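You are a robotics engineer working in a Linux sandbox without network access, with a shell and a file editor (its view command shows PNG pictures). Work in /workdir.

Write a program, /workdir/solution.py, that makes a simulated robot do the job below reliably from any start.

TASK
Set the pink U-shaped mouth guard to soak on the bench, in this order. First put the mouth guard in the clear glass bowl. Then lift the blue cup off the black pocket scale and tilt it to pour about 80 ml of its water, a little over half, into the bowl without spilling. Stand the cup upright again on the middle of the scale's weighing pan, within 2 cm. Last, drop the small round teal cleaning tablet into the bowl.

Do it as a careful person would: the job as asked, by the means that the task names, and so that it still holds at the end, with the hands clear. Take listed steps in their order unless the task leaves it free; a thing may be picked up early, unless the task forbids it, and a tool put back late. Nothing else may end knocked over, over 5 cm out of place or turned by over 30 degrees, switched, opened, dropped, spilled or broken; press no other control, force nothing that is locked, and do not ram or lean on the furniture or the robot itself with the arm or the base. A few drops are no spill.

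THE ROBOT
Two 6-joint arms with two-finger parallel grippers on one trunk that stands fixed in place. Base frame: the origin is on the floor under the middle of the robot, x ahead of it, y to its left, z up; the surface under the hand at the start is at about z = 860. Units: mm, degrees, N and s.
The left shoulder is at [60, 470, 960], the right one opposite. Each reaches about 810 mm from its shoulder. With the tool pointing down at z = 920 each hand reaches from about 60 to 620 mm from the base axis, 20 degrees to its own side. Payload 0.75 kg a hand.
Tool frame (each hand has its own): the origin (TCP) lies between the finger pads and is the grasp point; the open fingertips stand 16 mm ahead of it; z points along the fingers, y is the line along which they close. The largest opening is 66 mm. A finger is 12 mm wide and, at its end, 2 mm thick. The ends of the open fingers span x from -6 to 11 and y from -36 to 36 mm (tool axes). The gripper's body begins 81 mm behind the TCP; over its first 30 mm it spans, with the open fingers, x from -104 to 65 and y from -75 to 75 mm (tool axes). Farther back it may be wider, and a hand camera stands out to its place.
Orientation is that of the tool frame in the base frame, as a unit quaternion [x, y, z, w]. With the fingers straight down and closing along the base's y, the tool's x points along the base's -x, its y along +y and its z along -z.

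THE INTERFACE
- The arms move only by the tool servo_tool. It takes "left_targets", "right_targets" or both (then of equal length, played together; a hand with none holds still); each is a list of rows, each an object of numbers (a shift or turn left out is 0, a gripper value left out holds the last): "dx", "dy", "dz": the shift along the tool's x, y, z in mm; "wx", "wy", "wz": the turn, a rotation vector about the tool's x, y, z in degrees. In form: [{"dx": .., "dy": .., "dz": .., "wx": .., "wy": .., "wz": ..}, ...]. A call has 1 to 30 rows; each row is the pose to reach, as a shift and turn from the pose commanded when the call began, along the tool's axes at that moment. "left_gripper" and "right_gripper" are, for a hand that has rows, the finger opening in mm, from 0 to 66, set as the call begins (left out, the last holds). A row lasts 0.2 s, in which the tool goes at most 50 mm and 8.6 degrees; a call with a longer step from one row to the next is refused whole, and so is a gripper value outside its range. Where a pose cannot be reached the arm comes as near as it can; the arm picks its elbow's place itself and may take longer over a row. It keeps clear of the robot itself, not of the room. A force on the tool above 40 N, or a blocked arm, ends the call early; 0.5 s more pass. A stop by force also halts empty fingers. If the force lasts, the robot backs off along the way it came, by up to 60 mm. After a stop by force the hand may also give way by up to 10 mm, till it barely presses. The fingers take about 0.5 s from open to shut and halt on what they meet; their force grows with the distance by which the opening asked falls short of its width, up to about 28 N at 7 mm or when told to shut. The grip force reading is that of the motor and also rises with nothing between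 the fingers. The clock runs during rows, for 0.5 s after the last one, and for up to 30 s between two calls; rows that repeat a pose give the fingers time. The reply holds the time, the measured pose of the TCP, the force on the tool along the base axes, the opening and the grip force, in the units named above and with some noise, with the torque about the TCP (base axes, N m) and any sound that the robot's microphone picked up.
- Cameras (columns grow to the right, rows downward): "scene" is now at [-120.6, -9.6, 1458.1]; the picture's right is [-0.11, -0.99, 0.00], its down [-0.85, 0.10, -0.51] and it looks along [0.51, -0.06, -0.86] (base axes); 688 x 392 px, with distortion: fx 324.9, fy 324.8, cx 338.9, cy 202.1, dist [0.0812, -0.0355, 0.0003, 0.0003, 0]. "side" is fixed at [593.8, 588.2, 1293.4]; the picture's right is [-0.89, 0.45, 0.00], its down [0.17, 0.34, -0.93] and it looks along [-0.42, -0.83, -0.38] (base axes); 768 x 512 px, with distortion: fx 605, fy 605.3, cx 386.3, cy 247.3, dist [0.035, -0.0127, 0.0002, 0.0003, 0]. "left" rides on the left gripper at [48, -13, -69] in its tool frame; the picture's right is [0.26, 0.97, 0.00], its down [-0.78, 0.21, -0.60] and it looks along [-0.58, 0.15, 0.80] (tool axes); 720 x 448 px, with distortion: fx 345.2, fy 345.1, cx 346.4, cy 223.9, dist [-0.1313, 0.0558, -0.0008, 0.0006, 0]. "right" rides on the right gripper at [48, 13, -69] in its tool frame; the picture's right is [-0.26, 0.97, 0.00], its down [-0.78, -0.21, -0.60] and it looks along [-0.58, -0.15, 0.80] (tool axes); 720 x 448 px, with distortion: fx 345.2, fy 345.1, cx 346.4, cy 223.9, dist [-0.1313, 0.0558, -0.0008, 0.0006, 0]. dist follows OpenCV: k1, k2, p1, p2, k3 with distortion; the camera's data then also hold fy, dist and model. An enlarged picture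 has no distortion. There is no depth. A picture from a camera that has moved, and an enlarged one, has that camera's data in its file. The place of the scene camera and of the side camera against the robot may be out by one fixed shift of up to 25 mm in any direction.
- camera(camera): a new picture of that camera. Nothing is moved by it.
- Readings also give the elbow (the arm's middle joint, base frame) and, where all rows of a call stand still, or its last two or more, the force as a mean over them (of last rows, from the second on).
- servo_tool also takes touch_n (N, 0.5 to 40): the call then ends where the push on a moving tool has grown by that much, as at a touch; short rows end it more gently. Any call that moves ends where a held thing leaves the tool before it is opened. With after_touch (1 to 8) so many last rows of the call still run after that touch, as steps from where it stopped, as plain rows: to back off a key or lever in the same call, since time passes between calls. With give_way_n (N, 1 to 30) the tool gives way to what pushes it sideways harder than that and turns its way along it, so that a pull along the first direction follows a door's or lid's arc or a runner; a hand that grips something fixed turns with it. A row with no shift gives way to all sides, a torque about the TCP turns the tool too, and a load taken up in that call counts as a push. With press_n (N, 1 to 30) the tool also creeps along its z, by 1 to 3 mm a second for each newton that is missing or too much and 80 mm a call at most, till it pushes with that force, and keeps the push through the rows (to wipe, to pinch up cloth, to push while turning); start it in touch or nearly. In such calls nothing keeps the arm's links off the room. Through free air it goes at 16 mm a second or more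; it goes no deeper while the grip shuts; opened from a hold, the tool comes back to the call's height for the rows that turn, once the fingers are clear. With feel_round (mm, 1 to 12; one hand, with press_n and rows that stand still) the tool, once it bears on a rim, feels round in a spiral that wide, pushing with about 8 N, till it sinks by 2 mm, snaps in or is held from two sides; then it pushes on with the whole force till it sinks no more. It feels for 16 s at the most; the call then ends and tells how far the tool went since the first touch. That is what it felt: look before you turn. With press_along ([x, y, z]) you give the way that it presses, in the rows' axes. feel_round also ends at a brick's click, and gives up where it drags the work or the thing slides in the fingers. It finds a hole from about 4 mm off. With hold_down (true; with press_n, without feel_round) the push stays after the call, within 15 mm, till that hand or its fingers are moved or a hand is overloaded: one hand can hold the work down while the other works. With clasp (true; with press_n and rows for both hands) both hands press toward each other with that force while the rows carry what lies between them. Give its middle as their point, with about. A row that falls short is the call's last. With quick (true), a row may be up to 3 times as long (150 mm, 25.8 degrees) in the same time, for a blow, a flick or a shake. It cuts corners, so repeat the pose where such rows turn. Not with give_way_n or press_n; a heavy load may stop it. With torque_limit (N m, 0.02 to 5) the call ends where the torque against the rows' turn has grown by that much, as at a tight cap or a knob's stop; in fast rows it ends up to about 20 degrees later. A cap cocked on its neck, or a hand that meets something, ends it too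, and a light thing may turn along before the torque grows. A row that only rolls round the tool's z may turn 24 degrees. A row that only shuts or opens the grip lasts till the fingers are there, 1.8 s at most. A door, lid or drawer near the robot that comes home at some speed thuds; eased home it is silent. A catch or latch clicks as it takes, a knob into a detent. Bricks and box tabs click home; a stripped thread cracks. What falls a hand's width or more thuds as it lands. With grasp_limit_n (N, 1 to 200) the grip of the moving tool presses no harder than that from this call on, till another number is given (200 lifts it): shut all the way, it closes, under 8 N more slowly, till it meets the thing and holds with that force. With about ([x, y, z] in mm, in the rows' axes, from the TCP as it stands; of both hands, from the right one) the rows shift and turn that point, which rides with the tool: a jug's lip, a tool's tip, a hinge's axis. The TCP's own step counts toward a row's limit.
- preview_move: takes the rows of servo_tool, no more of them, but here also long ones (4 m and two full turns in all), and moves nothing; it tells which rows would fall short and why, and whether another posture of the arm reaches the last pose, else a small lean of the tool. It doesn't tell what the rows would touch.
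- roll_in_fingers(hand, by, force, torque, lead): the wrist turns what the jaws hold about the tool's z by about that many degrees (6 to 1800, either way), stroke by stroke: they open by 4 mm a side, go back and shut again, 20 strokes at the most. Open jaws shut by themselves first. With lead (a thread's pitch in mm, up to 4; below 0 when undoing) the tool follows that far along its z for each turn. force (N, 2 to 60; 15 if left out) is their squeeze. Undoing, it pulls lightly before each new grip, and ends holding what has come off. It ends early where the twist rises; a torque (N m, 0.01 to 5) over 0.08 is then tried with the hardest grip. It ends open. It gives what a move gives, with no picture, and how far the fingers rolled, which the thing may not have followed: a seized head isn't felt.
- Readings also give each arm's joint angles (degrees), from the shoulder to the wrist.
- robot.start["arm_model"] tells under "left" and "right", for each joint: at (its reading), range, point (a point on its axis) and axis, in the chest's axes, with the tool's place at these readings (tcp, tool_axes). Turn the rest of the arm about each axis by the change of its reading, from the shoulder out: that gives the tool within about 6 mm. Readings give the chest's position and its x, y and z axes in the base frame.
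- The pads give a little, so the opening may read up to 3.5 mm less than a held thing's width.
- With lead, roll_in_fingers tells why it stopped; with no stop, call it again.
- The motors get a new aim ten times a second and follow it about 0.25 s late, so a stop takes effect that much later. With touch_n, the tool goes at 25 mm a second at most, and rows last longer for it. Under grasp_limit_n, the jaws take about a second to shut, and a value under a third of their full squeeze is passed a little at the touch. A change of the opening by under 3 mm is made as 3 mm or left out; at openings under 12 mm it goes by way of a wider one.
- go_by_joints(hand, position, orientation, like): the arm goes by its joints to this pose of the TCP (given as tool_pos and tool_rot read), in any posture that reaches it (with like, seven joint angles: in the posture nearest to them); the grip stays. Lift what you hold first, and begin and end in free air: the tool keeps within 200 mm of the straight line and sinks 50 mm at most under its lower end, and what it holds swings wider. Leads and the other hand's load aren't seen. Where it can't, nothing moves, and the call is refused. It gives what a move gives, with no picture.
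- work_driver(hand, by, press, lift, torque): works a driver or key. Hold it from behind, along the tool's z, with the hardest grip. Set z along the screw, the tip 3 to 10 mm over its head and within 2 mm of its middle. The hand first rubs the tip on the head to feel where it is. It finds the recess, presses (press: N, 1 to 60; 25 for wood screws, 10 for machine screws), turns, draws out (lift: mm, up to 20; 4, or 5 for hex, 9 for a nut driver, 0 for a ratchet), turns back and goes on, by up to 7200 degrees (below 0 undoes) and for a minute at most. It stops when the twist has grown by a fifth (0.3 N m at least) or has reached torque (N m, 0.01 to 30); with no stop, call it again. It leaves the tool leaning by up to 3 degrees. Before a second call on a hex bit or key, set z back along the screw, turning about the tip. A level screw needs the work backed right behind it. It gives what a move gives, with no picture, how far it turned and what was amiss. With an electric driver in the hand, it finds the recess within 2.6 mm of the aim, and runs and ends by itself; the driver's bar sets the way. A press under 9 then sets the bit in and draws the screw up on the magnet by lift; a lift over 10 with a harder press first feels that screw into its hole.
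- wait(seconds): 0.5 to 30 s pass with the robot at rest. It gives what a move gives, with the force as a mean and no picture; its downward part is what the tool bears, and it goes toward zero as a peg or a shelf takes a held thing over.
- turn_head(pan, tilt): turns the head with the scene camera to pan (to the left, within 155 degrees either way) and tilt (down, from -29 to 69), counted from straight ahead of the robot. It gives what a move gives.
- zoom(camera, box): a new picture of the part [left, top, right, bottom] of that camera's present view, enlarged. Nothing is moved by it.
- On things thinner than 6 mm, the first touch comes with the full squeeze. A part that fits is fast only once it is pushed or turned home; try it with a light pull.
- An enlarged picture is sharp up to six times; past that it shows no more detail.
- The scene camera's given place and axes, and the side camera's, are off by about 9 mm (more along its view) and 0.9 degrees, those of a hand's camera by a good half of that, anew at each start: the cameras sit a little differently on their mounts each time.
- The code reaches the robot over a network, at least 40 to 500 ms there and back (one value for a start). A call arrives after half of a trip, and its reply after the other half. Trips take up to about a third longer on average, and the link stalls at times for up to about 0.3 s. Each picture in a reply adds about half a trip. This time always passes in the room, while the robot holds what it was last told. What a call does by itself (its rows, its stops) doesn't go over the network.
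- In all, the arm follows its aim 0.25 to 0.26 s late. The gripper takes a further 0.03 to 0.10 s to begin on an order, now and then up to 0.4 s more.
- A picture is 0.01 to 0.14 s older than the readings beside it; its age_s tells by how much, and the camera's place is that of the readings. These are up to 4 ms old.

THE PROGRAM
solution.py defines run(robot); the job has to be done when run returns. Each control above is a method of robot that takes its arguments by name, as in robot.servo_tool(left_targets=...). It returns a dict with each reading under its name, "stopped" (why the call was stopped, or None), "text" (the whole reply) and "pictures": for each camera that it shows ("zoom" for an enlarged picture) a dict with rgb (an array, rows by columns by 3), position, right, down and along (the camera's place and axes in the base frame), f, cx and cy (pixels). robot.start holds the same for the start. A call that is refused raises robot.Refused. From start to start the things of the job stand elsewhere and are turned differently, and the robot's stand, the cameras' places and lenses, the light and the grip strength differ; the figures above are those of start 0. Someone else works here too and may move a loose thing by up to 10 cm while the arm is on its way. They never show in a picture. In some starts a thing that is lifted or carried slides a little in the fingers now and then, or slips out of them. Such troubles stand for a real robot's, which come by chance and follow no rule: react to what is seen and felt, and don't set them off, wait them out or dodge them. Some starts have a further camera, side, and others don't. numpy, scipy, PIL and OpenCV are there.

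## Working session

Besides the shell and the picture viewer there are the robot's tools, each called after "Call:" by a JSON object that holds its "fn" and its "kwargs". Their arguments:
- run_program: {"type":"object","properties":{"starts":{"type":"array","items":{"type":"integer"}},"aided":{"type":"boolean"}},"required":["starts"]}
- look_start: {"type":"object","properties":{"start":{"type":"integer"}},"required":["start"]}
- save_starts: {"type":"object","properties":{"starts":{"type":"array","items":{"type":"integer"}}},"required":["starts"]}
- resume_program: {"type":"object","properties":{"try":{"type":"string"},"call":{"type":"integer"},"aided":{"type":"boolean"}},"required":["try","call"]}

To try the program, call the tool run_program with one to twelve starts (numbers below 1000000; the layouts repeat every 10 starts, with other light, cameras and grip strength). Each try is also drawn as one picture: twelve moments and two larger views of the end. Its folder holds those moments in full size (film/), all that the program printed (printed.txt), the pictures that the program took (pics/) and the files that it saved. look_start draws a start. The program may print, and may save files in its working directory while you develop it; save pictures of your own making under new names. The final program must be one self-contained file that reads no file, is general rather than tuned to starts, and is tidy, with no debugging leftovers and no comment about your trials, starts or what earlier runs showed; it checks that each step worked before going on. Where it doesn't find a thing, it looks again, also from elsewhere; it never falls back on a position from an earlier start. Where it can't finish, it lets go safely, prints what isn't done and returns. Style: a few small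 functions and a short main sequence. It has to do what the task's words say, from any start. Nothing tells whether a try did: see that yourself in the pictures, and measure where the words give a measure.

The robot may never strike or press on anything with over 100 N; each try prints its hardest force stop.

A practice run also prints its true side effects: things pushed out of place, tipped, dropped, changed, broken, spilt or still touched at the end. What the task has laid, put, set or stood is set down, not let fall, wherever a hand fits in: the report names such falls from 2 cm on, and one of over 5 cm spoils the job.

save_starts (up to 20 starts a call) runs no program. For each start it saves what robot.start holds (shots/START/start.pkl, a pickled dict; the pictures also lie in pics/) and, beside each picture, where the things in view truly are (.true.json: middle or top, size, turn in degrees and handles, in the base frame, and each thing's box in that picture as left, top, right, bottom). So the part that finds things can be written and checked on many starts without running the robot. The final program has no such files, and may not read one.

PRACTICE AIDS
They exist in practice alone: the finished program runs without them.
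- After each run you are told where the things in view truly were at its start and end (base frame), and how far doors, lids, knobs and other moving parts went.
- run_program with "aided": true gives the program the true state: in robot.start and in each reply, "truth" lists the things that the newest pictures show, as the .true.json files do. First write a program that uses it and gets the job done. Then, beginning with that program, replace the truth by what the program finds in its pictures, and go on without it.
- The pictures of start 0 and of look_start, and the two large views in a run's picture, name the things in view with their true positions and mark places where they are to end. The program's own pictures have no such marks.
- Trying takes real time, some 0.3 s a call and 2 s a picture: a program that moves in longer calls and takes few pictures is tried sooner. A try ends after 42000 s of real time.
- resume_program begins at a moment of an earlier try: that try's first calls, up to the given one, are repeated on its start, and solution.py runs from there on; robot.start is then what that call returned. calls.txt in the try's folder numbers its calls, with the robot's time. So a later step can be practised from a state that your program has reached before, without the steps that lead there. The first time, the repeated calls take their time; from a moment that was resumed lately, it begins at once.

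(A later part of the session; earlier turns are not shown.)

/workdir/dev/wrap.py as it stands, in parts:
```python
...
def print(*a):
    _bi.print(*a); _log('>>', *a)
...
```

Call:
{"fn": "run_program", "kwargs": {"starts": [860,861,862,863,864,865,866,867,868,869]}}

```text
start 860: the program ran to its end; ended at 189 s after 176 calls; force stops 0; side effects: none; picture: runs/073_start860/film.png
truly, at the start (base frame, mm): mouth guard middle [326.0, -324.0, 865.0], turned 149.0 degrees; glass blending bowl middle [308.0, -86.0, 885.0], turned 104.0 degrees; rinse cup middle [424.0, 125.0, 927.0], turned -95.0 degrees; pocket scale pan top [424.0, 125.0, 879.0], turned -95.0 degrees; cleaning tablet middle [454.0, -318.0, 864.0], turned 163.0 degrees; tare button middle [357.0, 96.0, 879.0], slid to -0.0 (shut 0.0, open 3.0); pocket scale middle [404.0, 126.0, 869.0], turned -95.0 degrees; lipstick cap middle [589.0, 70.0, 910.0], turned -95.0 degrees; battery test button middle [541.0, -335.0, 883.0], slid to -0.0 (shut 0.0, open 3.0); lipstick middle [589.0, 70.0, 893.0], turned -95.0 degrees; bronzer compact lid middle [580.0, -30.0, 872.0], turned to -0.0 degrees (shut 0.0, open 120.0); bronzer compact middle [580.0, -30.0, 864.0], turned -95.0 degrees; sunday morning lid middle [518.0, -427.0, 884.0], turned to -0.0 degrees (shut 0.0, open 110.0); battery tester middle [575.0, -315.0, 877.0], turned -95.0 degrees; monday morning lid middle [515.0, -453.0, 884.0], turned to -0.0 degrees (shut 0.0, open 110.0); battery contact spring middle [606.0, -292.0, 887.0], slid to -0.0 (shut 0.0, open 3.0)
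truly, at the end (base frame, mm): mouth guard middle [311.0, -67.0, 877.0], turned -147.0 degrees; glass blending bowl middle [308.0, -86.0, 885.0], turned 104.0 degrees; rinse cup middle [421.0, 123.0, 927.0], turned -97.0 degrees; pocket scale pan top [424.0, 125.0, 879.0], turned -95.0 degrees; cleaning tablet middle [309.0, -89.0, 869.0], turned 102.0 degrees; tuesday morning lid middle [513.0, -479.0, 884.0], turned to -0.0 degrees (shut 0.0, open 110.0); wednesday morning lid middle [511.0, -505.0, 884.0], turned to -0.0 degrees (shut 0.0, open 110.0); monday morning lid middle [515.0, -453.0, 884.0], turned to -0.0 degrees (shut 0.0, open 110.0); thursday morning lid middle [508.0, -532.0, 884.0], turned to -0.0 degrees (shut 0.0, open 110.0); sunday morning lid middle [518.0, -427.0, 884.0], turned to -0.0 degrees (shut 0.0, open 110.0); friday morning lid middle [506.0, -558.0, 884.0], turned to -0.0 degrees (shut 0.0, open 110.0); distilled water bottle cap middle [621.0, 428.0, 1021.0], turned -95.0 degrees; saturday morning lid middle [504.0, -584.0, 884.0], turned to -0.0 degrees (shut 0.0, open 110.0); morning pill organizer middle [513.0, -506.0, 871.0], turned -95.0 degrees; battery test button middle [541.0, -335.0, 883.0], slid to -0.0 (shut 0.0, open 3.0); distilled water bottle middle [621.0, 428.0, 943.0], turned -95.0 degrees
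truly, parts that move: tare button slides from 0 (shut) to 3 (open) mm: -0 at the start, -0 to -0 on the way, -0 at the end; battery test button slides from 0 (shut) to 3 (open) mm: -0 at the start, -0 to -0 on the way, -0 at the end; bronzer compact lid turns from 0 (shut) to 120 (open) degrees: -0 at the start, -0 to -0 on the way, -0 at the end; sunday morning lid turns from 0 (shut) to 110 (open) degrees: -0 at the start, -0 to -0 on the way, -0 at the end; monday morning lid turns from 0 (shut) to 110 (open) degrees: -0 at the start, -0 to -0 on the way, -0 at the end; battery contact spring slides from 0 (shut) to 3 (open) mm: -0 at the start, -0 to -0 on the way, -0 at the end; tuesday morning lid turns from 0 (shut) to 110 (open) degrees: -0 at the start, -0 to -0 on the way, -0 at the end; wednesday morning lid turns from 0 (shut) to 110 (open) degrees: -0 at the start, -0 to -0 on the way, -0 at the end
Poured 80 g; the cup stands 4 mm off the middle.
Done.

start 861: the program ran to its end; ended at 292 s after 176 calls; force stops 0; side effects: none; picture: runs/073_start861/film.png
truly, at the start (base frame, mm): mouth guard middle [395.0, -142.0, 865.0], turned 158.0 degrees; glass blending bowl middle [491.0, 72.0, 885.0], turned 76.0 degrees; rinse cup middle [478.0, 217.0, 927.0], turned -94.0 degrees; pocket scale pan top [478.0, 217.0, 879.0], turned -94.0 degrees; cleaning tablet middle [492.0, -259.0, 864.0], turned 76.0 degrees; tare button middle [412.0, 187.0, 879.0], slid to -0.0 (shut 0.0, open 3.0); pocket scale middle [458.0, 218.0, 869.0], turned -94.0 degrees; lipstick cap middle [645.0, 165.0, 910.0], turned -94.0 degrees; lipstick middle [645.0, 165.0, 893.0], turned -94.0 degrees; battery test button middle [605.0, -240.0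, 883.0], slid to -0.0 (shut 0.0, open 3.0); bronzer compact lid middle [638.0, 65.0, 872.0], turned to -0.0 degrees (shut 0.0, open 120.0); bronzer compact middle [638.0, 65.0, 864.0], turned -94.0 degrees
truly, at the end (base frame, mm): mouth guard middle [474.0, 63.0, 878.0], turned -3.0 degrees; glass blending bowl middle [491.0, 71.0, 885.0], turned 74.0 degrees; rinse cup middle [475.0, 218.0, 927.0], turned -96.0 degrees; pocket scale pan top [478.0, 217.0, 879.0], turned -94.0 degrees; cleaning tablet middle [507.0, 87.0, 869.0], turned -1.0 degrees; saturday morning lid middle [572.0, -490.0, 884.0], turned to -0.0 degrees (shut 0.0, open 110.0); friday morning lid middle [574.0, -464.0, 884.0], turned to -0.0 degrees (shut 0.0, open 110.0); thursday morning lid middle [576.0, -438.0, 884.0], turned to -0.0 degrees (shut 0.0, open 110.0); wednesday morning lid middle [577.0, -411.0, 884.0], turned to -0.0 degrees (shut 0.0, open 110.0); tuesday morning lid middle [579.0, -385.0, 884.0], turned to -0.0 degrees (shut 0.0, open 110.0); distilled water bottle cap middle [670.0, 524.0, 1021.0], turned -94.0 degrees; morning pill organizer middle [580.0, -412.0, 871.0], turned -94.0 degrees; monday morning lid middle [581.0, -359.0, 884.0], turned to -0.0 degrees (shut 0.0, open 110.0); vitamin tablet middle [570.0, -561.0, 867.0], turned -94.0 degrees; vitamin tablet middle [569.0, -589.0, 867.0], turned -94.0 degrees; sunday morning lid middle [583.0, -332.0, 884.0], turned to -0.0 degrees (shut 0.0, open 110.0)
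truly, parts that move: tare button slides from 0 (shut) to 3 (open) mm: -0 at the start, -0 to -0 on the way, -0 at the end; battery test button slides from 0 (shut) to 3 (open) mm: -0 at the start, -0 to -0 on the way, -0 at the end; bronzer compact lid turns from 0 (shut) to 120 (open) degrees: -0 at the start, -0 to -0 on the way, -0 at the end; saturday morning lid turns from 0 (shut) to 110 (open) degrees: -0 at the start, -0 to -0 on the way, -0 at the end; friday morning lid turns from 0 (shut) to 110 (open) degrees: -0 at the start, -0 to -0 on the way, -0 at the end; thursday morning lid turns from 0 (shut) to 110 (open) degrees: -0 at the start, -0 to -0 on the way, -0 at the end; wednesday morning lid turns from 0 (shut) to 110 (open) degrees: -0 at the start, -0 to -0 on the way, -0 at the end; tuesday morning lid turns from 0 (shut) to 110 (open) degrees: -0 at the start, -0 to -0 on the way, -0 at the end
Poured 85 g; the cup stands 2 mm off the middle.
Done.

start 862: the program ran to its end; ended at 200 s after 176 calls; force stops 0; side effects: none; picture: runs/073_start862/film.png
truly, at the start (base frame, mm): mouth guard middle [246.0, -172.0, 865.0], turned -150.0 degrees; glass blending bowl middle [393.0, -142.0, 885.0], turned 46.0 degrees; rinse cup middle [376.0, 159.0, 927.0], turned -90.0 degrees; pocket scale pan top [376.0, 159.0, 879.0], turned -90.0 degrees; cleaning tablet middle [316.0, -249.0, 864.0], turned -151.0 degrees; tare button middle [312.0, 125.0, 879.0], slid to -0.0 (shut 0.0, open 3.0); pocket scale middle [356.0, 159.0, 869.0], turned -90.0 degrees; lipstick cap middle [546.0, 117.0, 910.0], turned -90.0 degrees; battery test button middle [531.0, -289.0, 883.0], slid to -0.0 (shut 0.0, open 3.0); lipstick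 middle [546.0, 117.0, 893.0], turned -90.0 degrees; bronzer compact lid middle [546.0, 17.0, 872.0], turned to -0.0 degrees (shut 0.0, open 120.0); bronzer compact middle [546.0, 17.0, 864.0], turned -90.0 degrees; battery tester middle [564.0, -268.0, 877.0], turned -90.0 degrees; sunday morning lid middle [515.0, -383.0, 884.0], turned to -0.0 degrees (shut 0.0, open 110.0); monday morning lid middle [515.0, -409.0, 884.0], turned to -0.0 degrees (shut 0.0, open 110.0); tuesday morning lid middle [515.0, -436.0, 884.0], turned to -0.0 degrees (shut 0.0, open 110.0)
truly, at the end (base frame, mm): mouth guard middle [388.0, -153.0, 876.0], turned 176.0 degrees; glass blending bowl middle [396.0, -141.0, 885.0], turned 47.0 degrees; rinse cup middle [373.0, 163.0, 927.0], turned -93.0 degrees; pocket scale pan top [376.0, 159.0, 879.0], turned -90.0 degrees; cleaning tablet middle [408.0, -132.0, 874.0], turned 121.0 degrees; distilled water bottle cap middle [549.0, 477.0, 1021.0], turned -90.0 degrees; distilled water bottle middle [549.0, 477.0, 943.0], turned -90.0 degrees; wednesday morning lid middle [515.0, -462.0, 884.0], turned to -0.0 degrees (shut 0.0, open 110.0); thursday morning lid middle [515.0, -489.0, 884.0], turned to -0.0 degrees (shut 0.0, open 110.0); tuesday morning lid middle [515.0, -436.0, 884.0], turned to -0.0 degrees (shut 0.0, open 110.0); friday morning lid middle [514.0, -515.0, 884.0], turned to -0.0 degrees (shut 0.0, open 110.0); monday morning lid middle [515.0, -409.0, 884.0], turned to -0.0 degrees (shut 0.0, open 110.0); saturday morning lid middle [514.0, -541.0, 884.0], turned to -0.0 degrees (shut 0.0, open 110.0); sunday morning lid middle [515.0, -383.0, 884.0], turned to -0.0 degrees (shut 0.0, open 110.0); morning pill organizer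 middle [517.0, -462.0, 871.0], turned -90.0 degrees; silver ring middle [520.0, 398.0, 867.0], turned -90.0 degrees
truly, parts that move: tare button slides from 0 (shut) to 3 (open) mm: -0 at the start, -0 to -0 on the way, -0 at the end; battery test button slides from 0 (shut) to 3 (open) mm: -0 at the start, -0 to -0 on the way, -0 at the end; bronzer compact lid turns from 0 (shut) to 120 (open) degrees: -0 at the start, -0 to -0 on the way, -0 at the end; sunday morning lid turns from 0 (shut) to 110 (open) degrees: -0 at the start, -0 to -0 on the way, -0 at the end; monday morning lid turns from 0 (shut) to 110 (open) degrees: -0 at the start, -0 to -0 on the way, -0 at the end; tuesday morning lid turns from 0 (shut) to 110 (open) degrees: -0 at the start, -0 to -0 on the way, -0 at the end; wednesday morning lid turns from 0 (shut) to 110 (open) degrees: -0 at the start, -0 to -0 on the way, -0 at the end; thursday morning lid turns from 0 (shut) to 110 (open) degrees: -0 at the start, -0 to -0 on the way, -0 at the end
Poured 85 g; the cup stands 6 mm off the middle.
Done.

start 863: the program ran to its end; ended at 376 s after 289 calls; force stops 0; side effects: none; picture: runs/073_start863/film.png
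truly, at the start (base frame, mm): mouth guard middle [353.0, -203.0, 865.0], turned 67.0 degrees; glass blending bowl middle [356.0, -58.0, 885.0], turned -16.0 degrees; rinse cup middle [373.0, 105.0, 927.0], turned -90.0 degrees; pocket scale pan top [373.0, 105.0, 879.0], turned -90.0 degrees; cleaning tablet middle [325.0, -291.0, 864.0], turned 6.0 degrees; tare button middle [309.0, 71.0, 879.0], slid to -0.0 (shut 0.0, open 3.0); pocket scale middle [353.0, 105.0, 869.0], turned -90.0 degrees; battery test button middle [531.0, -341.0, 883.0], slid to -0.0 (shut 0.0, open 3.0); lipstick cap middle [543.0, 66.0, 910.0], turned -90.0 degrees; lipstick middle [543.0, 66.0, 893.0], turned -90.0 degrees; battery tester middle [563.0, -319.0, 877.0], turned -90.0 degrees; sunday morning lid middle [516.0, -435.0, 884.0], turned to -0.0 degrees (shut 0.0, open 110.0); monday morning lid middle [516.0, -462.0, 884.0], turned to -0.0 degrees (shut 0.0, open 110.0); bronzer compact lid middle [543.0, -34.0, 872.0], turned to -0.0 degrees (shut 0.0, open 120.0); bronzer compact middle [543.0, -34.0, 864.0], turned -90.0 degrees; tuesday morning lid middle [516.0, -488.0, 884.0], turned to -0.0 degrees (shut 0.0, open 110.0)
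truly, at the end (base frame, mm): mouth guard middle [353.0, -80.0, 884.0], turned 13.0 degrees; glass blending bowl middle [355.0, -58.0, 885.0], turned -16.0 degrees; rinse cup middle [372.0, 106.0, 927.0], turned -92.0 degrees; pocket scale pan top [373.0, 105.0, 879.0], turned -90.0 degrees; cleaning tablet middle [363.0, -63.0, 874.0], turned -54.0 degrees; distilled water bottle cap middle [542.0, 426.0, 1021.0], turned -90.0 degrees; distilled water bottle middle [542.0, 426.0, 943.0], turned -90.0 degrees; monday morning lid middle [516.0, -462.0, 884.0], turned to -0.0 degrees (shut 0.0, open 110.0); tuesday morning lid middle [516.0, -488.0, 884.0], turned to -0.0 degrees (shut 0.0, open 110.0); sunday morning lid middle [516.0, -435.0, 884.0], turned to -0.0 degrees (shut 0.0, open 110.0); wednesday morning lid middle [516.0, -514.0, 884.0], turned to -0.0 degrees (shut 0.0, open 110.0); thursday morning lid middle [516.0, -541.0, 884.0], turned to -0.0 degrees (shut 0.0, open 110.0); friday morning lid middle [516.0, -567.0, 884.0], turned to -0.0 degrees (shut 0.0, open 110.0); morning pill organizer middle [518.0, -514.0, 871.0], turned -90.0 degrees; saturday morning lid middle [516.0, -594.0, 884.0], turned to -0.0 degrees (shut 0.0, open 110.0); press-on nail strip middle [532.0, 536.0, 866.0], turned -90.0 degrees
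truly, parts that move: tare button slides from 0 (shut) to 3 (open) mm: -0 at the start, -0 to -0 on the way, -0 at the end; battery test button slides from 0 (shut) to 3 (open) mm: -0 at the start, -0 to -0 on the way, -0 at the end; sunday morning lid turns from 0 (shut) to 110 (open) degrees: -0 at the start, -0 to -0 on the way, -0 at the end; monday morning lid turns from 0 (shut) to 110 (open) degrees: -0 at the start, -0 to -0 on the way, -0 at the end; bronzer compact lid turns from 0 (shut) to 120 (open) degrees: -0 at the start, -0 to -0 on the way, -0 at the end; tuesday morning lid turns from 0 (shut) to 110 (open) degrees: -0 at the start, -0 to -0 on the way, -0 at the end; wednesday morning lid turns from 0 (shut) to 110 (open) degrees: -0 at the start, -0 to -0 on the way, -0 at the end; thursday morning lid turns from 0 (shut) to 110 (open) degrees: -0 at the start, -0 to -0 on the way, -0 at the end
Trouble in pouring the water and standing the cup back: the cup has slid down in the fingers.
Poured 80 g; the cup stands 1 mm off the middle.
Done.

start 864: the program ran to its end; ended at 211 s after 176 calls; force stops 0; side effects: none; picture: runs/073_start864/film.png
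truly, at the start (base frame, mm): mouth guard middle [385.0, -194.0, 865.0], turned -48.0 degrees; glass blending bowl middle [456.0, 90.0, 885.0], turned -173.0 degrees; rinse cup middle [419.0, 290.0, 927.0], turned -92.0 degrees; pocket scale pan top [419.0, 290.0, 879.0], turned -92.0 degrees; cleaning tablet middle [399.0, -87.0, 864.0], turned 52.0 degrees; tare button middle [354.0, 258.0, 879.0], slid to -0.0 (shut 0.0, open 3.0); pocket scale middle [399.0, 290.0, 869.0], turned -92.0 degrees; lipstick cap middle [587.0, 243.0, 910.0], turned -92.0 degrees; bronzer compact lid middle [583.0, 143.0, 872.0], turned to -0.0 degrees (shut 0.0, open 120.0); lipstick middle [587.0, 243.0, 893.0], turned -92.0 degrees; bronzer compact middle [583.0, 143.0, 864.0], turned -92.0 degrees; battery test button middle [558.0, -164.0, 883.0], slid to -0.0 (shut 0.0, open 3.0); sunday morning lid middle [539.0, -257.0, 884.0], turned to -0.0 degrees (shut 0.0, open 110.0); monday morning lid middle [538.0, -283.0, 884.0], turned to -0.0 degrees (shut 0.0, open 110.0); battery tester middle [591.0, -143.0, 877.0], turned -92.0 degrees; tuesday morning lid middle [537.0, -309.0, 884.0], turned to -0.0 degrees (shut 0.0, open 110.0)
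truly, at the end (base frame, mm): mouth guard middle [452.0, 91.0, 874.0], turned 54.0 degrees; glass blending bowl middle [456.0, 90.0, 885.0], turned -173.0 degrees; rinse cup middle [417.0, 288.0, 927.0], turned -93.0 degrees; pocket scale pan top [419.0, 290.0, 879.0], turned -92.0 degrees; cleaning tablet middle [471.0, 101.0, 880.0], turned -33.0 degrees; pocket scale middle [399.0, 290.0, 869.0], turned -92.0 degrees; tare button middle [354.0, 258.0, 879.0], slid to -0.0 (shut 0.0, open 3.0); distilled water bottle cap middle [602.0, 602.0, 1021.0], turned -92.0 degrees; saturday morning lid middle [532.0, -415.0, 884.0], turned to -0.0 degrees (shut 0.0, open 110.0); friday morning lid middle [534.0, -388.0, 884.0], turned to -0.0 degrees (shut 0.0, open 110.0); vitamin tablet middle [533.0, -486.0, 867.0], turned -92.0 degrees; vitamin tablet middle [532.0, -514.0, 867.0], turned -92.0 degrees; thursday morning lid middle [535.0, -362.0, 884.0], turned to -0.0 degrees (shut 0.0, open 110.0); vitamin tablet middle [531.0, -542.0, 867.0], turned -92.0 degrees; tablet dish middle [546.0, -516.0, 868.0], turned -92.0 degrees; wednesday morning lid middle [536.0, -336.0, 884.0], turned to -0.0 degrees (shut 0.0, open 110.0)
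truly, parts that move: tare button slides from 0 (shut) to 3 (open) mm: -0 at the start, -0 to -0 on the way, -0 at the end; bronzer compact lid turns from 0 (shut) to 120 (open) degrees: -0 at the start, -0 to -0 on the way, -0 at the end; battery test button slides from 0 (shut) to 3 (open) mm: -0 at the start, -0 to -0 on the way, -0 at the end; sunday morning lid turns from 0 (shut) to 110 (open) degrees: -0 at the start, -0 to -0 on the way, -0 at the end; monday morning lid turns from 0 (shut) to 110 (open) degrees: -0 at the start, -0 to -0 on the way, -0 at the end; tuesday morning lid turns from 0 (shut) to 110 (open) degrees: -0 at the start, -0 to -0 on the way, -0 at the end; saturday morning lid turns from 0 (shut) to 110 (open) degrees: -0 at the start, -0 to -0 on the way, -0 at the end; friday morning lid turns from 0 (shut) to 110 (open) degrees: -0 at the start, -0 to -0 on the way, -0 at the end
Poured 81 g; the cup stands 1 mm off the middle.
Done.

start 865: the program ran to its end; ended at 203 s after 176 calls; force stops 0; side effects: none; picture: runs/073_start865/film.png
truly, at the start (base frame, mm): mouth guard middle [341.0, -278.0, 865.0], turned -142.0 degrees; glass blending bowl middle [389.0, -14.0, 885.0], turned -135.0 degrees; rinse cup middle [390.0, 165.0, 927.0], turned -86.0 degrees; pocket scale pan top [390.0, 165.0, 879.0], turned -86.0 degrees; cleaning tablet middle [468.0, -180.0, 864.0], turned -39.0 degrees; tare button middle [329.0, 127.0, 879.0], slid to -0.0 (shut 0.0, open 3.0); pocket scale middle [371.0, 164.0, 869.0], turned -86.0 degrees; lipstick cap middle [563.0, 136.0, 910.0], turned -86.0 degrees; battery test button middle [576.0, -271.0, 883.0], slid to -0.0 (shut 0.0, open 3.0); lipstick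 middle [563.0, 136.0, 893.0], turned -86.0 degrees; bronzer compact lid middle [569.0, 36.0, 872.0], turned to -0.0 degrees (shut 0.0, open 120.0); bronzer compact middle [569.0, 36.0, 864.0], turned -86.0 degrees; battery tester middle [606.0, -247.0, 877.0], turned -86.0 degrees; sunday morning lid middle [566.0, -366.0, 884.0], turned to -0.0 degrees (shut 0.0, open 110.0); monday morning lid middle [568.0, -392.0, 884.0], turned to -0.0 degrees (shut 0.0, open 110.0); tuesday morning lid middle [569.0, -418.0, 884.0], turned to -0.0 degrees (shut 0.0, open 110.0)
truly, at the end (base frame, mm): mouth guard middle [396.0, -10.0, 877.0], turned 73.0 degrees; glass blending bowl middle [388.0, -14.0, 885.0], turned -135.0 degrees; rinse cup middle [390.0, 170.0, 927.0], turned -89.0 degrees; pocket scale pan top [390.0, 165.0, 879.0], turned -86.0 degrees; cleaning tablet middle [390.0, -12.0, 869.0], turned -113.0 degrees; distilled water bottle cap middle [540.0, 495.0, 1021.0], turned -86.0 degrees; distilled water bottle middle [540.0, 495.0, 943.0], turned -86.0 degrees; silver ring middle [517.0, 413.0, 867.0], turned -86.0 degrees; gold ring middle [547.0, 415.0, 866.0], turned -86.0 degrees; wednesday morning lid middle [571.0, -445.0, 884.0], turned to -0.0 degrees (shut 0.0, open 110.0); thursday morning lid middle [573.0, -471.0, 884.0], turned to -0.0 degrees (shut 0.0, open 110.0); jewelry dish middle [538.0, 375.0, 868.0], turned -86.0 degrees; tuesday morning lid middle [569.0, -418.0, 884.0], turned to -0.0 degrees (shut 0.0, open 110.0); press-on nail strip middle [524.0, 604.0, 866.0], turned -86.0 degrees; friday morning lid middle [574.0, -497.0, 884.0], turned to -0.0 degrees (shut 0.0, open 110.0); monday morning lid middle [568.0, -392.0, 884.0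], turned to -0.0 degrees (shut 0.0, open 110.0)
truly, parts that move: tare button slides from 0 (shut) to 3 (open) mm: -0 at the start, -0 to -0 on the way, -0 at the end; battery test button slides from 0 (shut) to 3 (open) mm: -0 at the start, -0 to -0 on the way, -0 at the end; bronzer compact lid turns from 0 (shut) to 120 (open) degrees: -0 at the start, -0 to -0 on the way, -0 at the end; sunday morning lid turns from 0 (shut) to 110 (open) degrees: -0 at the start, -0 to -0 on the way, -0 at the end; monday morning lid turns from 0 (shut) to 110 (open) degrees: -0 at the start, -0 to -0 on the way, -0 at the end; tuesday morning lid turns from 0 (shut) to 110 (open) degrees: -0 at the start, -0 to -0 on the way, -0 at the end; wednesday morning lid turns from 0 (shut) to 110 (open) degrees: -0 at the start, -0 to -0 on the way, -0 at the end; thursday morning lid turns from 0 (shut) to 110 (open) degrees: -0 at the start, -0 to -0 on the way, -0 at the end
Poured 81 g; the cup stands 4 mm off the middle.
Done.

start 866: the program ran to its end; ended at 205 s after 176 calls; force stops 0; side effects: none; picture: runs/073_start866/film.png
truly, at the start (base frame, mm): mouth guard middle [333.0, -308.0, 865.0], turned -123.0 degrees; glass blending bowl middle [375.0, -131.0, 885.0], turned -86.0 degrees; rinse cup middle [440.0, 82.0, 927.0], turned -96.0 degrees; pocket scale pan top [440.0, 82.0, 879.0], turned -96.0 degrees; cleaning tablet middle [478.0, -225.0, 864.0], turned -27.0 degrees; tare button middle [372.0, 55.0, 879.0], slid to -0.0 (shut 0.0, open 3.0); pocket scale middle [420.0, 84.0, 869.0], turned -96.0 degrees; battery test button middle [552.0, -379.0, 883.0], slid to -0.0 (shut 0.0, open 3.0); sunday morning lid middle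 [527.0, -470.0, 884.0], turned to -0.0 degrees (shut 0.0, open 110.0); battery tester middle [586.0, -360.0, 877.0], turned -96.0 degrees; monday morning lid middle [524.0, -496.0, 884.0], turned to -0.0 degrees (shut 0.0, open 110.0); tuesday morning lid middle [521.0, -523.0, 884.0], turned to -0.0 degrees (shut 0.0, open 110.0); wednesday morning lid middle [519.0, -549.0, 884.0], turned to -0.0 degrees (shut 0.0, open 110.0); lipstick cap middle [605.0, 25.0, 910.0], turned -96.0 degrees; morning pill organizer middle [521.0, -549.0, 871.0], turned -96.0 degrees; dose cup middle [616.0, -458.0, 880.0], turned -96.0 degrees
truly, at the end (base frame, mm): mouth guard middle [376.0, -119.0, 878.0], turned -135.0 degrees; glass blending bowl middle [375.0, -131.0, 885.0], turned -86.0 degrees; rinse cup middle [439.0, 85.0, 927.0], turned -98.0 degrees; pocket scale pan top [440.0, 82.0, 879.0], turned -96.0 degrees; cleaning tablet middle [381.0, -132.0, 869.0], turned -100.0 degrees; monday morning lid middle [524.0, -496.0, 884.0], turned to -0.0 degrees (shut 0.0, open 110.0); sunday morning lid middle [527.0, -470.0, 884.0], turned to -0.0 degrees (shut 0.0, open 110.0); tuesday morning lid middle [521.0, -523.0, 884.0], turned to -0.0 degrees (shut 0.0, open 110.0); wednesday morning lid middle [519.0, -549.0, 884.0], turned to -0.0 degrees (shut 0.0, open 110.0); thursday morning lid middle [516.0, -575.0, 884.0], turned to -0.0 degrees (shut 0.0, open 110.0); friday morning lid middle [513.0, -602.0, 884.0], turned to -0.0 degrees (shut 0.0, open 110.0); morning pill organizer middle [521.0, -549.0, 871.0], turned -96.0 degrees; saturday morning lid middle [511.0, -628.0, 884.0], turned to -0.0 degrees (shut 0.0, open 110.0); distilled water bottle cap middle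 [641.0, 383.0, 1021.0], turned -96.0 degrees; battery test button middle [552.0, -379.0, 883.0], slid to -0.0 (shut 0.0, open 3.0); distilled water bottle middle [641.0, 383.0, 943.0], turned -96.0 degrees
truly, parts that move: tare button slides from 0 (shut) to 3 (open) mm: -0 at the start, -0 to -0 on the way, -0 at the end; battery test button slides from 0 (shut) to 3 (open) mm: -0 at the start, -0 to -0 on the way, -0 at the end; sunday morning lid turns from 0 (shut) to 110 (open) degrees: -0 at the start, -0 to -0 on the way, -0 at the end; monday morning lid turns from 0 (shut) to 110 (open) degrees: -0 at the start, -0 to -0 on the way, -0 at the end; tuesday morning lid turns from 0 (shut) to 110 (open) degrees: -0 at the start, -0 to -0 on the way, -0 at the end; wednesday morning lid turns from 0 (shut) to 110 (open) degrees: -0 at the start, -0 to -0 on the way, -0 at the end; thursday morning lid turns from 0 (shut) to 110 (open) degrees: -0 at the start, -0 to -0 on the way, -0 at the end; friday morning lid turns from 0 (shut) to 110 (open) degrees: -0 at the start, -0 to -0 on the way, -0 at the end
Poured 87 g; the cup stands 4 mm off the middle.
Done.

start 867: the program ran to its end; ended at 273 s after 215 calls; force stops 0; side effects: none; picture: runs/073_start867/film.png
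truly, at the start (base frame, mm): mouth guard middle [314.0, -203.0, 865.0], turned -169.0 degrees; glass blending bowl middle [450.0, -113.0, 885.0], turned 129.0 degrees; rinse cup middle [420.0, 127.0, 927.0], turned -85.0 degrees; pocket scale pan top [420.0, 127.0, 879.0], turned -85.0 degrees; cleaning tablet middle [425.0, -250.0, 864.0], turned 18.0 degrees; tare button middle [358.0, 88.0, 879.0], slid to -0.0 (shut 0.0, open 3.0); pocket scale middle [400.0, 125.0, 869.0], turned -85.0 degrees; lipstick cap middle [592.0, 100.0, 910.0], turned -85.0 degrees; lipstick middle [592.0, 100.0, 893.0], turned -85.0 degrees; bronzer compact lid middle [600.0, 1.0, 872.0], turned to -0.0 degrees (shut 0.0, open 120.0); bronzer compact middle [600.0, 1.0, 864.0], turned -85.0 degrees; battery test button middle [612.0, -306.0, 883.0], slid to -0.0 (shut 0.0, open 3.0); battery tester middle [642.0, -282.0, 877.0], turned -85.0 degrees; sunday morning lid middle [604.0, -401.0, 884.0], turned to -0.0 degrees (shut 0.0, open 110.0)
truly, at the end (base frame, mm): mouth guard middle [468.0, -99.0, 886.0], turned 83.0 degrees; glass blending bowl middle [450.0, -113.0, 885.0], turned 129.0 degrees; rinse cup middle [418.0, 126.0, 927.0], turned -84.0 degrees; pocket scale pan top [420.0, 127.0, 879.0], turned -85.0 degrees; cleaning tablet middle [425.0, -250.0, 864.0], turned 18.0 degrees; distilled water bottle cap middle [564.0, 459.0, 1021.0], turned -85.0 degrees; distilled water bottle middle [564.0, 459.0, 943.0], turned -85.0 degrees; silver ring middle [542.0, 377.0, 867.0], turned -85.0 degrees; press-on nail strip middle [545.0, 568.0, 866.0], turned -85.0 degrees; nail polish cap middle [557.0, 669.0, 913.0], turned -85.0 degrees; gold ring middle [572.0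, 380.0, 866.0], turned -85.0 degrees; tuesday morning lid middle [608.0, -454.0, 884.0], turned to -0.0 degrees (shut 0.0, open 110.0); monday morning lid middle [606.0, -427.0, 884.0], turned to -0.0 degrees (shut 0.0, open 110.0); wednesday morning lid middle [610.0, -480.0, 884.0], turned to -0.0 degrees (shut 0.0, open 110.0); jewelry dish middle [563.0, 339.0, 868.0], turned -85.0 degrees; sunday morning lid middle [604.0, -401.0, 884.0], turned to -0.0 degrees (shut 0.0, open 110.0)
truly, parts that move: tare button slides from 0 (shut) to 3 (open) mm: -0 at the start, -0 to -0 on the way, -0 at the end; bronzer compact lid turns from 0 (shut) to 120 (open) degrees: -0 at the start, -0 to -0 on the way, -0 at the end; battery test button slides from 0 (shut) to 3 (open) mm: -0 at the start, -0 to -0 on the way, -0 at the end; sunday morning lid turns from 0 (shut) to 110 (open) degrees: -0 at the start, -0 to -0 on the way, -0 at the end; tuesday morning lid turns from 0 (shut) to 110 (open) degrees: -0 at the start, -0 to -0 on the way, -0 at the end; monday morning lid turns from 0 (shut) to 110 (open) degrees: -0 at the start, -0 to -0 on the way, -0 at the end; wednesday morning lid turns from 0 (shut) to 110 (open) degrees: -0 at the start, -0 to -0 on the way, -0 at the end; thursday morning lid turns from 0 (shut) to 110 (open) degrees: -0 at the start, -0 to -0 on the way, -0 at the end
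Poured 82 g; the cup stands 4 mm off the middle.
Trouble in keeping the mouth guard in the water: the mouth guard is not to be seen.
Trouble in keeping the mouth guard in the water: the mouth guard is not to be seen.
Trouble in keeping the mouth guard in the water: the mouth guard is not to be seen.
Trouble in keeping the mouth guard in the water: the mouth guard is not to be seen.
Trouble in keeping the mouth guard in the water: the mouth guard is not to be seen.
Trouble in keeping the mouth guard in the water: the mouth guard is not to be seen.
Trouble in keeping the mouth guard in the water: the mouth guard is not to be seen.
Not done: keeping the mouth guard in the water; dropping the tablet in the bowl.

start 868: the program ran to its end; ended at 210 s after 176 calls; force stops 0; side effects: none; picture: runs/073_start868/film.png
truly, at the start (base frame, mm): mouth guard middle [281.0, -207.0, 865.0], turned 0.0 degrees; glass blending bowl middle [417.0, -36.0, 885.0], turned 127.0 degrees; rinse cup middle [444.0, 135.0, 927.0], turned -96.0 degrees; pocket scale pan top [444.0, 135.0, 879.0], turned -96.0 degrees; cleaning tablet middle [441.0, -192.0, 864.0], turned -107.0 degrees; tare button middle [377.0, 108.0, 879.0], slid to -0.0 (shut 0.0, open 3.0); pocket scale middle [424.0, 137.0, 869.0], turned -96.0 degrees; lipstick cap middle [609.0, 79.0, 910.0], turned -96.0 degrees; lipstick middle [609.0, 79.0, 893.0], turned -96.0 degrees; battery test button middle [557.0, -325.0, 883.0], slid to -0.0 (shut 0.0, open 3.0); bronzer compact lid middle [599.0, -21.0, 872.0], turned to -0.0 degrees (shut 0.0, open 120.0); bronzer compact middle [599.0, -21.0, 864.0], turned -96.0 degrees; sunday morning lid middle [532.0, -417.0, 884.0], turned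 to -0.0 degrees (shut 0.0, open 110.0); battery tester middle [591.0, -307.0, 877.0], turned -96.0 degrees; monday morning lid middle [529.0, -443.0, 884.0], turned to -0.0 degrees (shut 0.0, open 110.0)
truly, at the end (base frame, mm): mouth guard middle [415.0, -45.0, 876.0], turned 157.0 degrees; glass blending bowl middle [414.0, -39.0, 885.0], turned 126.0 degrees; rinse cup middle [445.0, 138.0, 927.0], turned -96.0 degrees; pocket scale pan top [444.0, 135.0, 879.0], turned -96.0 degrees; cleaning tablet middle [416.0, -41.0, 869.0], turned 178.0 degrees; wednesday morning lid middle [524.0, -496.0, 884.0], turned to -0.0 degrees (shut 0.0, open 110.0); tuesday morning lid middle [527.0, -470.0, 884.0], turned to -0.0 degrees (shut 0.0, open 110.0); thursday morning lid middle [522.0, -522.0, 884.0], turned to -0.0 degrees (shut 0.0, open 110.0); monday morning lid middle [529.0, -443.0, 884.0], turned to -0.0 degrees (shut 0.0, open 110.0); friday morning lid middle [519.0, -548.0, 884.0], turned to -0.0 degrees (shut 0.0, open 110.0); sunday morning lid middle [532.0, -417.0, 884.0], turned to -0.0 degrees (shut 0.0, open 110.0); saturday morning lid middle [516.0, -575.0, 884.0], turned to -0.0 degrees (shut 0.0, open 110.0); morning pill organizer middle [527.0, -496.0, 871.0], turned -96.0 degrees; distilled water bottle cap middle [645.0, 437.0, 1021.0], turned -96.0 degrees; battery test button middle [557.0, -325.0, 883.0], slid to -0.0 (shut 0.0, open 3.0); vitamin tablet middle [510.0, -673.0, 867.0], turned -96.0 degrees
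truly, parts that move: tare button slides from 0 (shut) to 3 (open) mm: -0 at the start, -0 to -0 on the way, -0 at the end; battery test button slides from 0 (shut) to 3 (open) mm: -0 at the start, -0 to -0 on the way, -0 at the end; bronzer compact lid turns from 0 (shut) to 120 (open) degrees: -0 at the start, -0 to -0 on the way, -0 at the end; sunday morning lid turns from 0 (shut) to 110 (open) degrees: -0 at the start, -0 to -0 on the way, -0 at the end; monday morning lid turns from 0 (shut) to 110 (open) degrees: -0 at the start, -0 to -0 on the way, -0 at the end; wednesday morning lid turns from 0 (shut) to 110 (open) degrees: -0 at the start, -0 to -0 on the way, -0 at the end; tuesday morning lid turns from 0 (shut) to 110 (open) degrees: -0 at the start, -0 to -0 on the way, -0 at the end; thursday morning lid turns from 0 (shut) to 110 (open) degrees: -0 at the start, -0 to -0 on the way, -0 at the end
Poured 76 g; the cup stands 3 mm off the middle.
Done.

start 869: the program ran to its end; ended at 196 s after 174 calls; force stops 0; side effects: none; picture: runs/073_start869/film.png
truly, at the start (base frame, mm): mouth guard middle [334.0, -33.0, 865.0], turned 71.0 degrees; glass blending bowl middle [516.0, -42.0, 885.0], turned 119.0 degrees; rinse cup middle [398.0, 219.0, 927.0], turned -85.0 degrees; pocket scale pan top [398.0, 219.0, 879.0], turned -85.0 degrees; cleaning tablet middle [399.0, -224.0, 864.0], turned -132.0 degrees; tare button middle [337.0, 180.0, 879.0], slid to -0.0 (shut 0.0, open 3.0); pocket scale middle [378.0, 217.0, 869.0], turned -85.0 degrees; lipstick cap middle [570.0, 193.0, 910.0], turned -85.0 degrees; lipstick middle [570.0, 193.0, 893.0], turned -85.0 degrees; bronzer compact lid middle [578.0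, 93.0, 872.0], turned to -0.0 degrees (shut 0.0, open 120.0); bronzer compact middle [578.0, 93.0, 864.0], turned -85.0 degrees; battery test button middle [591.0, -214.0, 883.0], slid to -0.0 (shut 0.0, open 3.0); battery tester middle [621.0, -190.0, 877.0], turned -85.0 degrees; sunday morning lid middle [583.0, -309.0, 884.0], turned to -0.0 degrees (shut 0.0, open 110.0); battery contact spring middle [648.0, -161.0, 887.0], slid to -0.0 (shut 0.0, open 3.0); top middle bench drawer middle [446.0, 22.0, 713.0], slid to 0.0 (shut 0.0, open 359.0)
truly, at the end (base frame, mm): mouth guard middle [513.0, -51.0, 877.0], turned -128.0 degrees; glass blending bowl middle [516.0, -42.0, 885.0], turned 119.0 degrees; rinse cup middle [398.0, 219.0, 927.0], turned -86.0 degrees; pocket scale pan top [398.0, 219.0, 879.0], turned -85.0 degrees; cleaning tablet middle [532.0, -22.0, 869.0], turned 154.0 degrees; distilled water bottle cap middle [541.0, 551.0, 1021.0], turned -85.0 degrees; distilled water bottle middle [541.0, 551.0, 943.0], turned -85.0 degrees; silver ring middle [520.0, 469.0, 867.0], turned -85.0 degrees; jewelry dish middle [541.0, 431.0, 868.0], turned -85.0 degrees; gold ring middle [550.0, 472.0, 866.0], turned -85.0 degrees; bangle middle [543.0, 409.0, 867.0], turned -85.0 degrees; pocket scale middle [378.0, 217.0, 869.0], turned -85.0 degrees; friday morning lid middle [594.0, -440.0, 884.0], turned to -0.0 degrees (shut 0.0, open 110.0); saturday morning lid middle [596.0, -467.0, 884.0], turned to -0.0 degrees (shut 0.0, open 110.0); thursday morning lid middle [592.0, -414.0, 884.0], turned to -0.0 degrees (shut 0.0, open 110.0); tare button middle [337.0, 180.0, 879.0], slid to -0.0 (shut 0.0, open 3.0)
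truly, parts that move: tare button slides from 0 (shut) to 3 (open) mm: -0 at the start, -0 to -0 on the way, -0 at the end; bronzer compact lid turns from 0 (shut) to 120 (open) degrees: -0 at the start, -0 to -0 on the way, -0 at the end; battery test button slides from 0 (shut) to 3 (open) mm: -0 at the start, -0 to -0 on the way, -0 at the end; sunday morning lid turns from 0 (shut) to 110 (open) degrees: -0 at the start, -0 to -0 on the way, -0 at the end; battery contact spring slides from 0 (shut) to 3 (open) mm: -0 at the start, -0 to -0 on the way, -0 at the end; top middle bench drawer slides from 0 (shut) to 359 (open) mm: 0 at the start, 0 to 0 on the way, 0 at the end; friday morning lid turns from 0 (shut) to 110 (open) degrees: -0 at the start, -0 to -0 on the way, -0 at the end; saturday morning lid turns from 0 (shut) to 110 (open) degrees: -0 at the start, -0 to -0 on the way, -0 at the end
Poured 78 g; the cup stands 1 mm off the middle.
Done.
```

View /workdir/runs/073_start867/film.png

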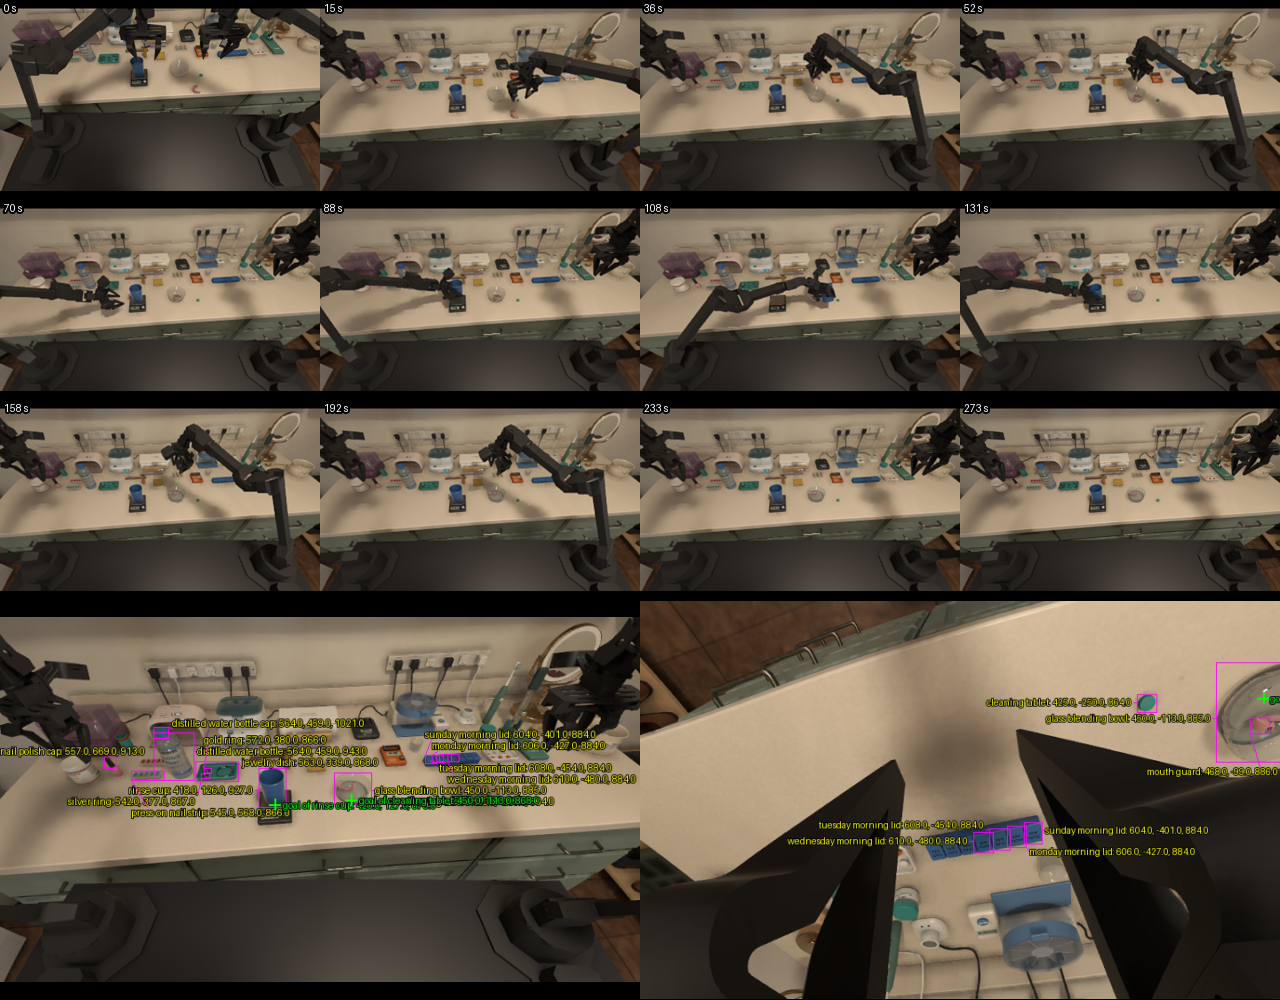

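```bash
cd /workdir/runs; ls 073_start867/pics/*.png | tail -75 | head -16 | tr '\n' ' '; sed -n 128,150p 073_start867/calls.txt | tr '\n' ';'; ls 073_start863/pics/*.png | tail -3
```

```text
073_start867/pics/062_zoom.png 073_start867/pics/063_zoom.png 073_start867/pics/064_zoom.png 073_start867/pics/065_zoom.png 073_start867/pics/069_left.png 073_start867/pics/073_left.png 073_start867/pics/075_left.png 073_start867/pics/077_left.png 073_start867/pics/079_left.png 073_start867/pics/082_left.png 073_start867/pics/101_left.png 073_start867/pics/103_zoom.png 073_start867/pics/105_left.png 073_start867/pics/108_zoom.png 073_start867/pics/111_left.png 073_start867/pics/112_zoom.png 128 150.1 s zoom;129 150.4 s zoom;130 150.7 s zoom;131 152.0 s wait;132 152.1 s zoom;133 152.3 s zoom;134 152.5 s zoom;135 158.1 s servo_tool;136 158.2 s camera;137 160.6 s servo_tool;138 160.7 s camera;139 162.4 s servo_tool;140 162.5 s camera;141 164.1 s servo_tool;142 169.5 s servo_tool;143 169.6 s zoom;144 170.0 s zoom;145 171.2 s wait;146 171.3 s zoom;147 171.6 s zoom;148 171.8 s zoom;149 177.5 s servo_tool;150 177.6 s camera;073_start863/pics/326_zoom.png
073_start863/pics/327_zoom.png
073_start863/pics/329_zoom.png
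```

```bash
cd /workdir/runs; ls 073_start867/pics/*.png | sed -n '50,75p' | xargs -n1 basename | tr '\n' ' '; python3 - <<'P'
import glob, cv2, numpy as np
fs=sorted(glob.glob('073_start867/pics/*.png'))
i=[k for k,f in enumerate(fs) if 'right' in f and int(f.split('/')[-1][:3])>120][0]
sel=fs[i-4:i+3]+[sorted(glob.glob('073_start863/pics/*.png'))[-1], sorted(glob.glob('073_start864/pics/*.png'))[-1]]
print(sel)
ims=[cv2.resize(cv2.imread(f),(560,330)) for f in sel]
cv2.imwrite('/tmp/m.png',np.vstack([np.hstack(ims[k:k+3]) for k in (0,3,6)]))
P
```

```text
148_zoom.png 149_zoom.png 150_zoom.png 151_zoom.png 152_zoom.png 154_zoom.png 155_zoom.png 156_zoom.png 159_right.png 161_right.png 163_right.png 167_zoom.png 168_zoom.png 170_zoom.png 171_zoom.png 172_zoom.png 174_right.png 178_zoom.png 179_zoom.png 181_zoom.png 182_zoom.png 183_zoom.png 186_right.png 189_zoom.png 190_zoom.png 192_zoom.png ['073_start867/pics/152_zoom.png', '073_start867/pics/154_zoom.png', '073_start867/pics/155_zoom.png', '073_start867/pics/156_zoom.png', '073_start867/pics/159_right.png', '073_start867/pics/161_right.png', '073_start867/pics/163_right.png', '073_start863/pics/329_zoom.png', '073_start864/pics/203_zoom.png']
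```

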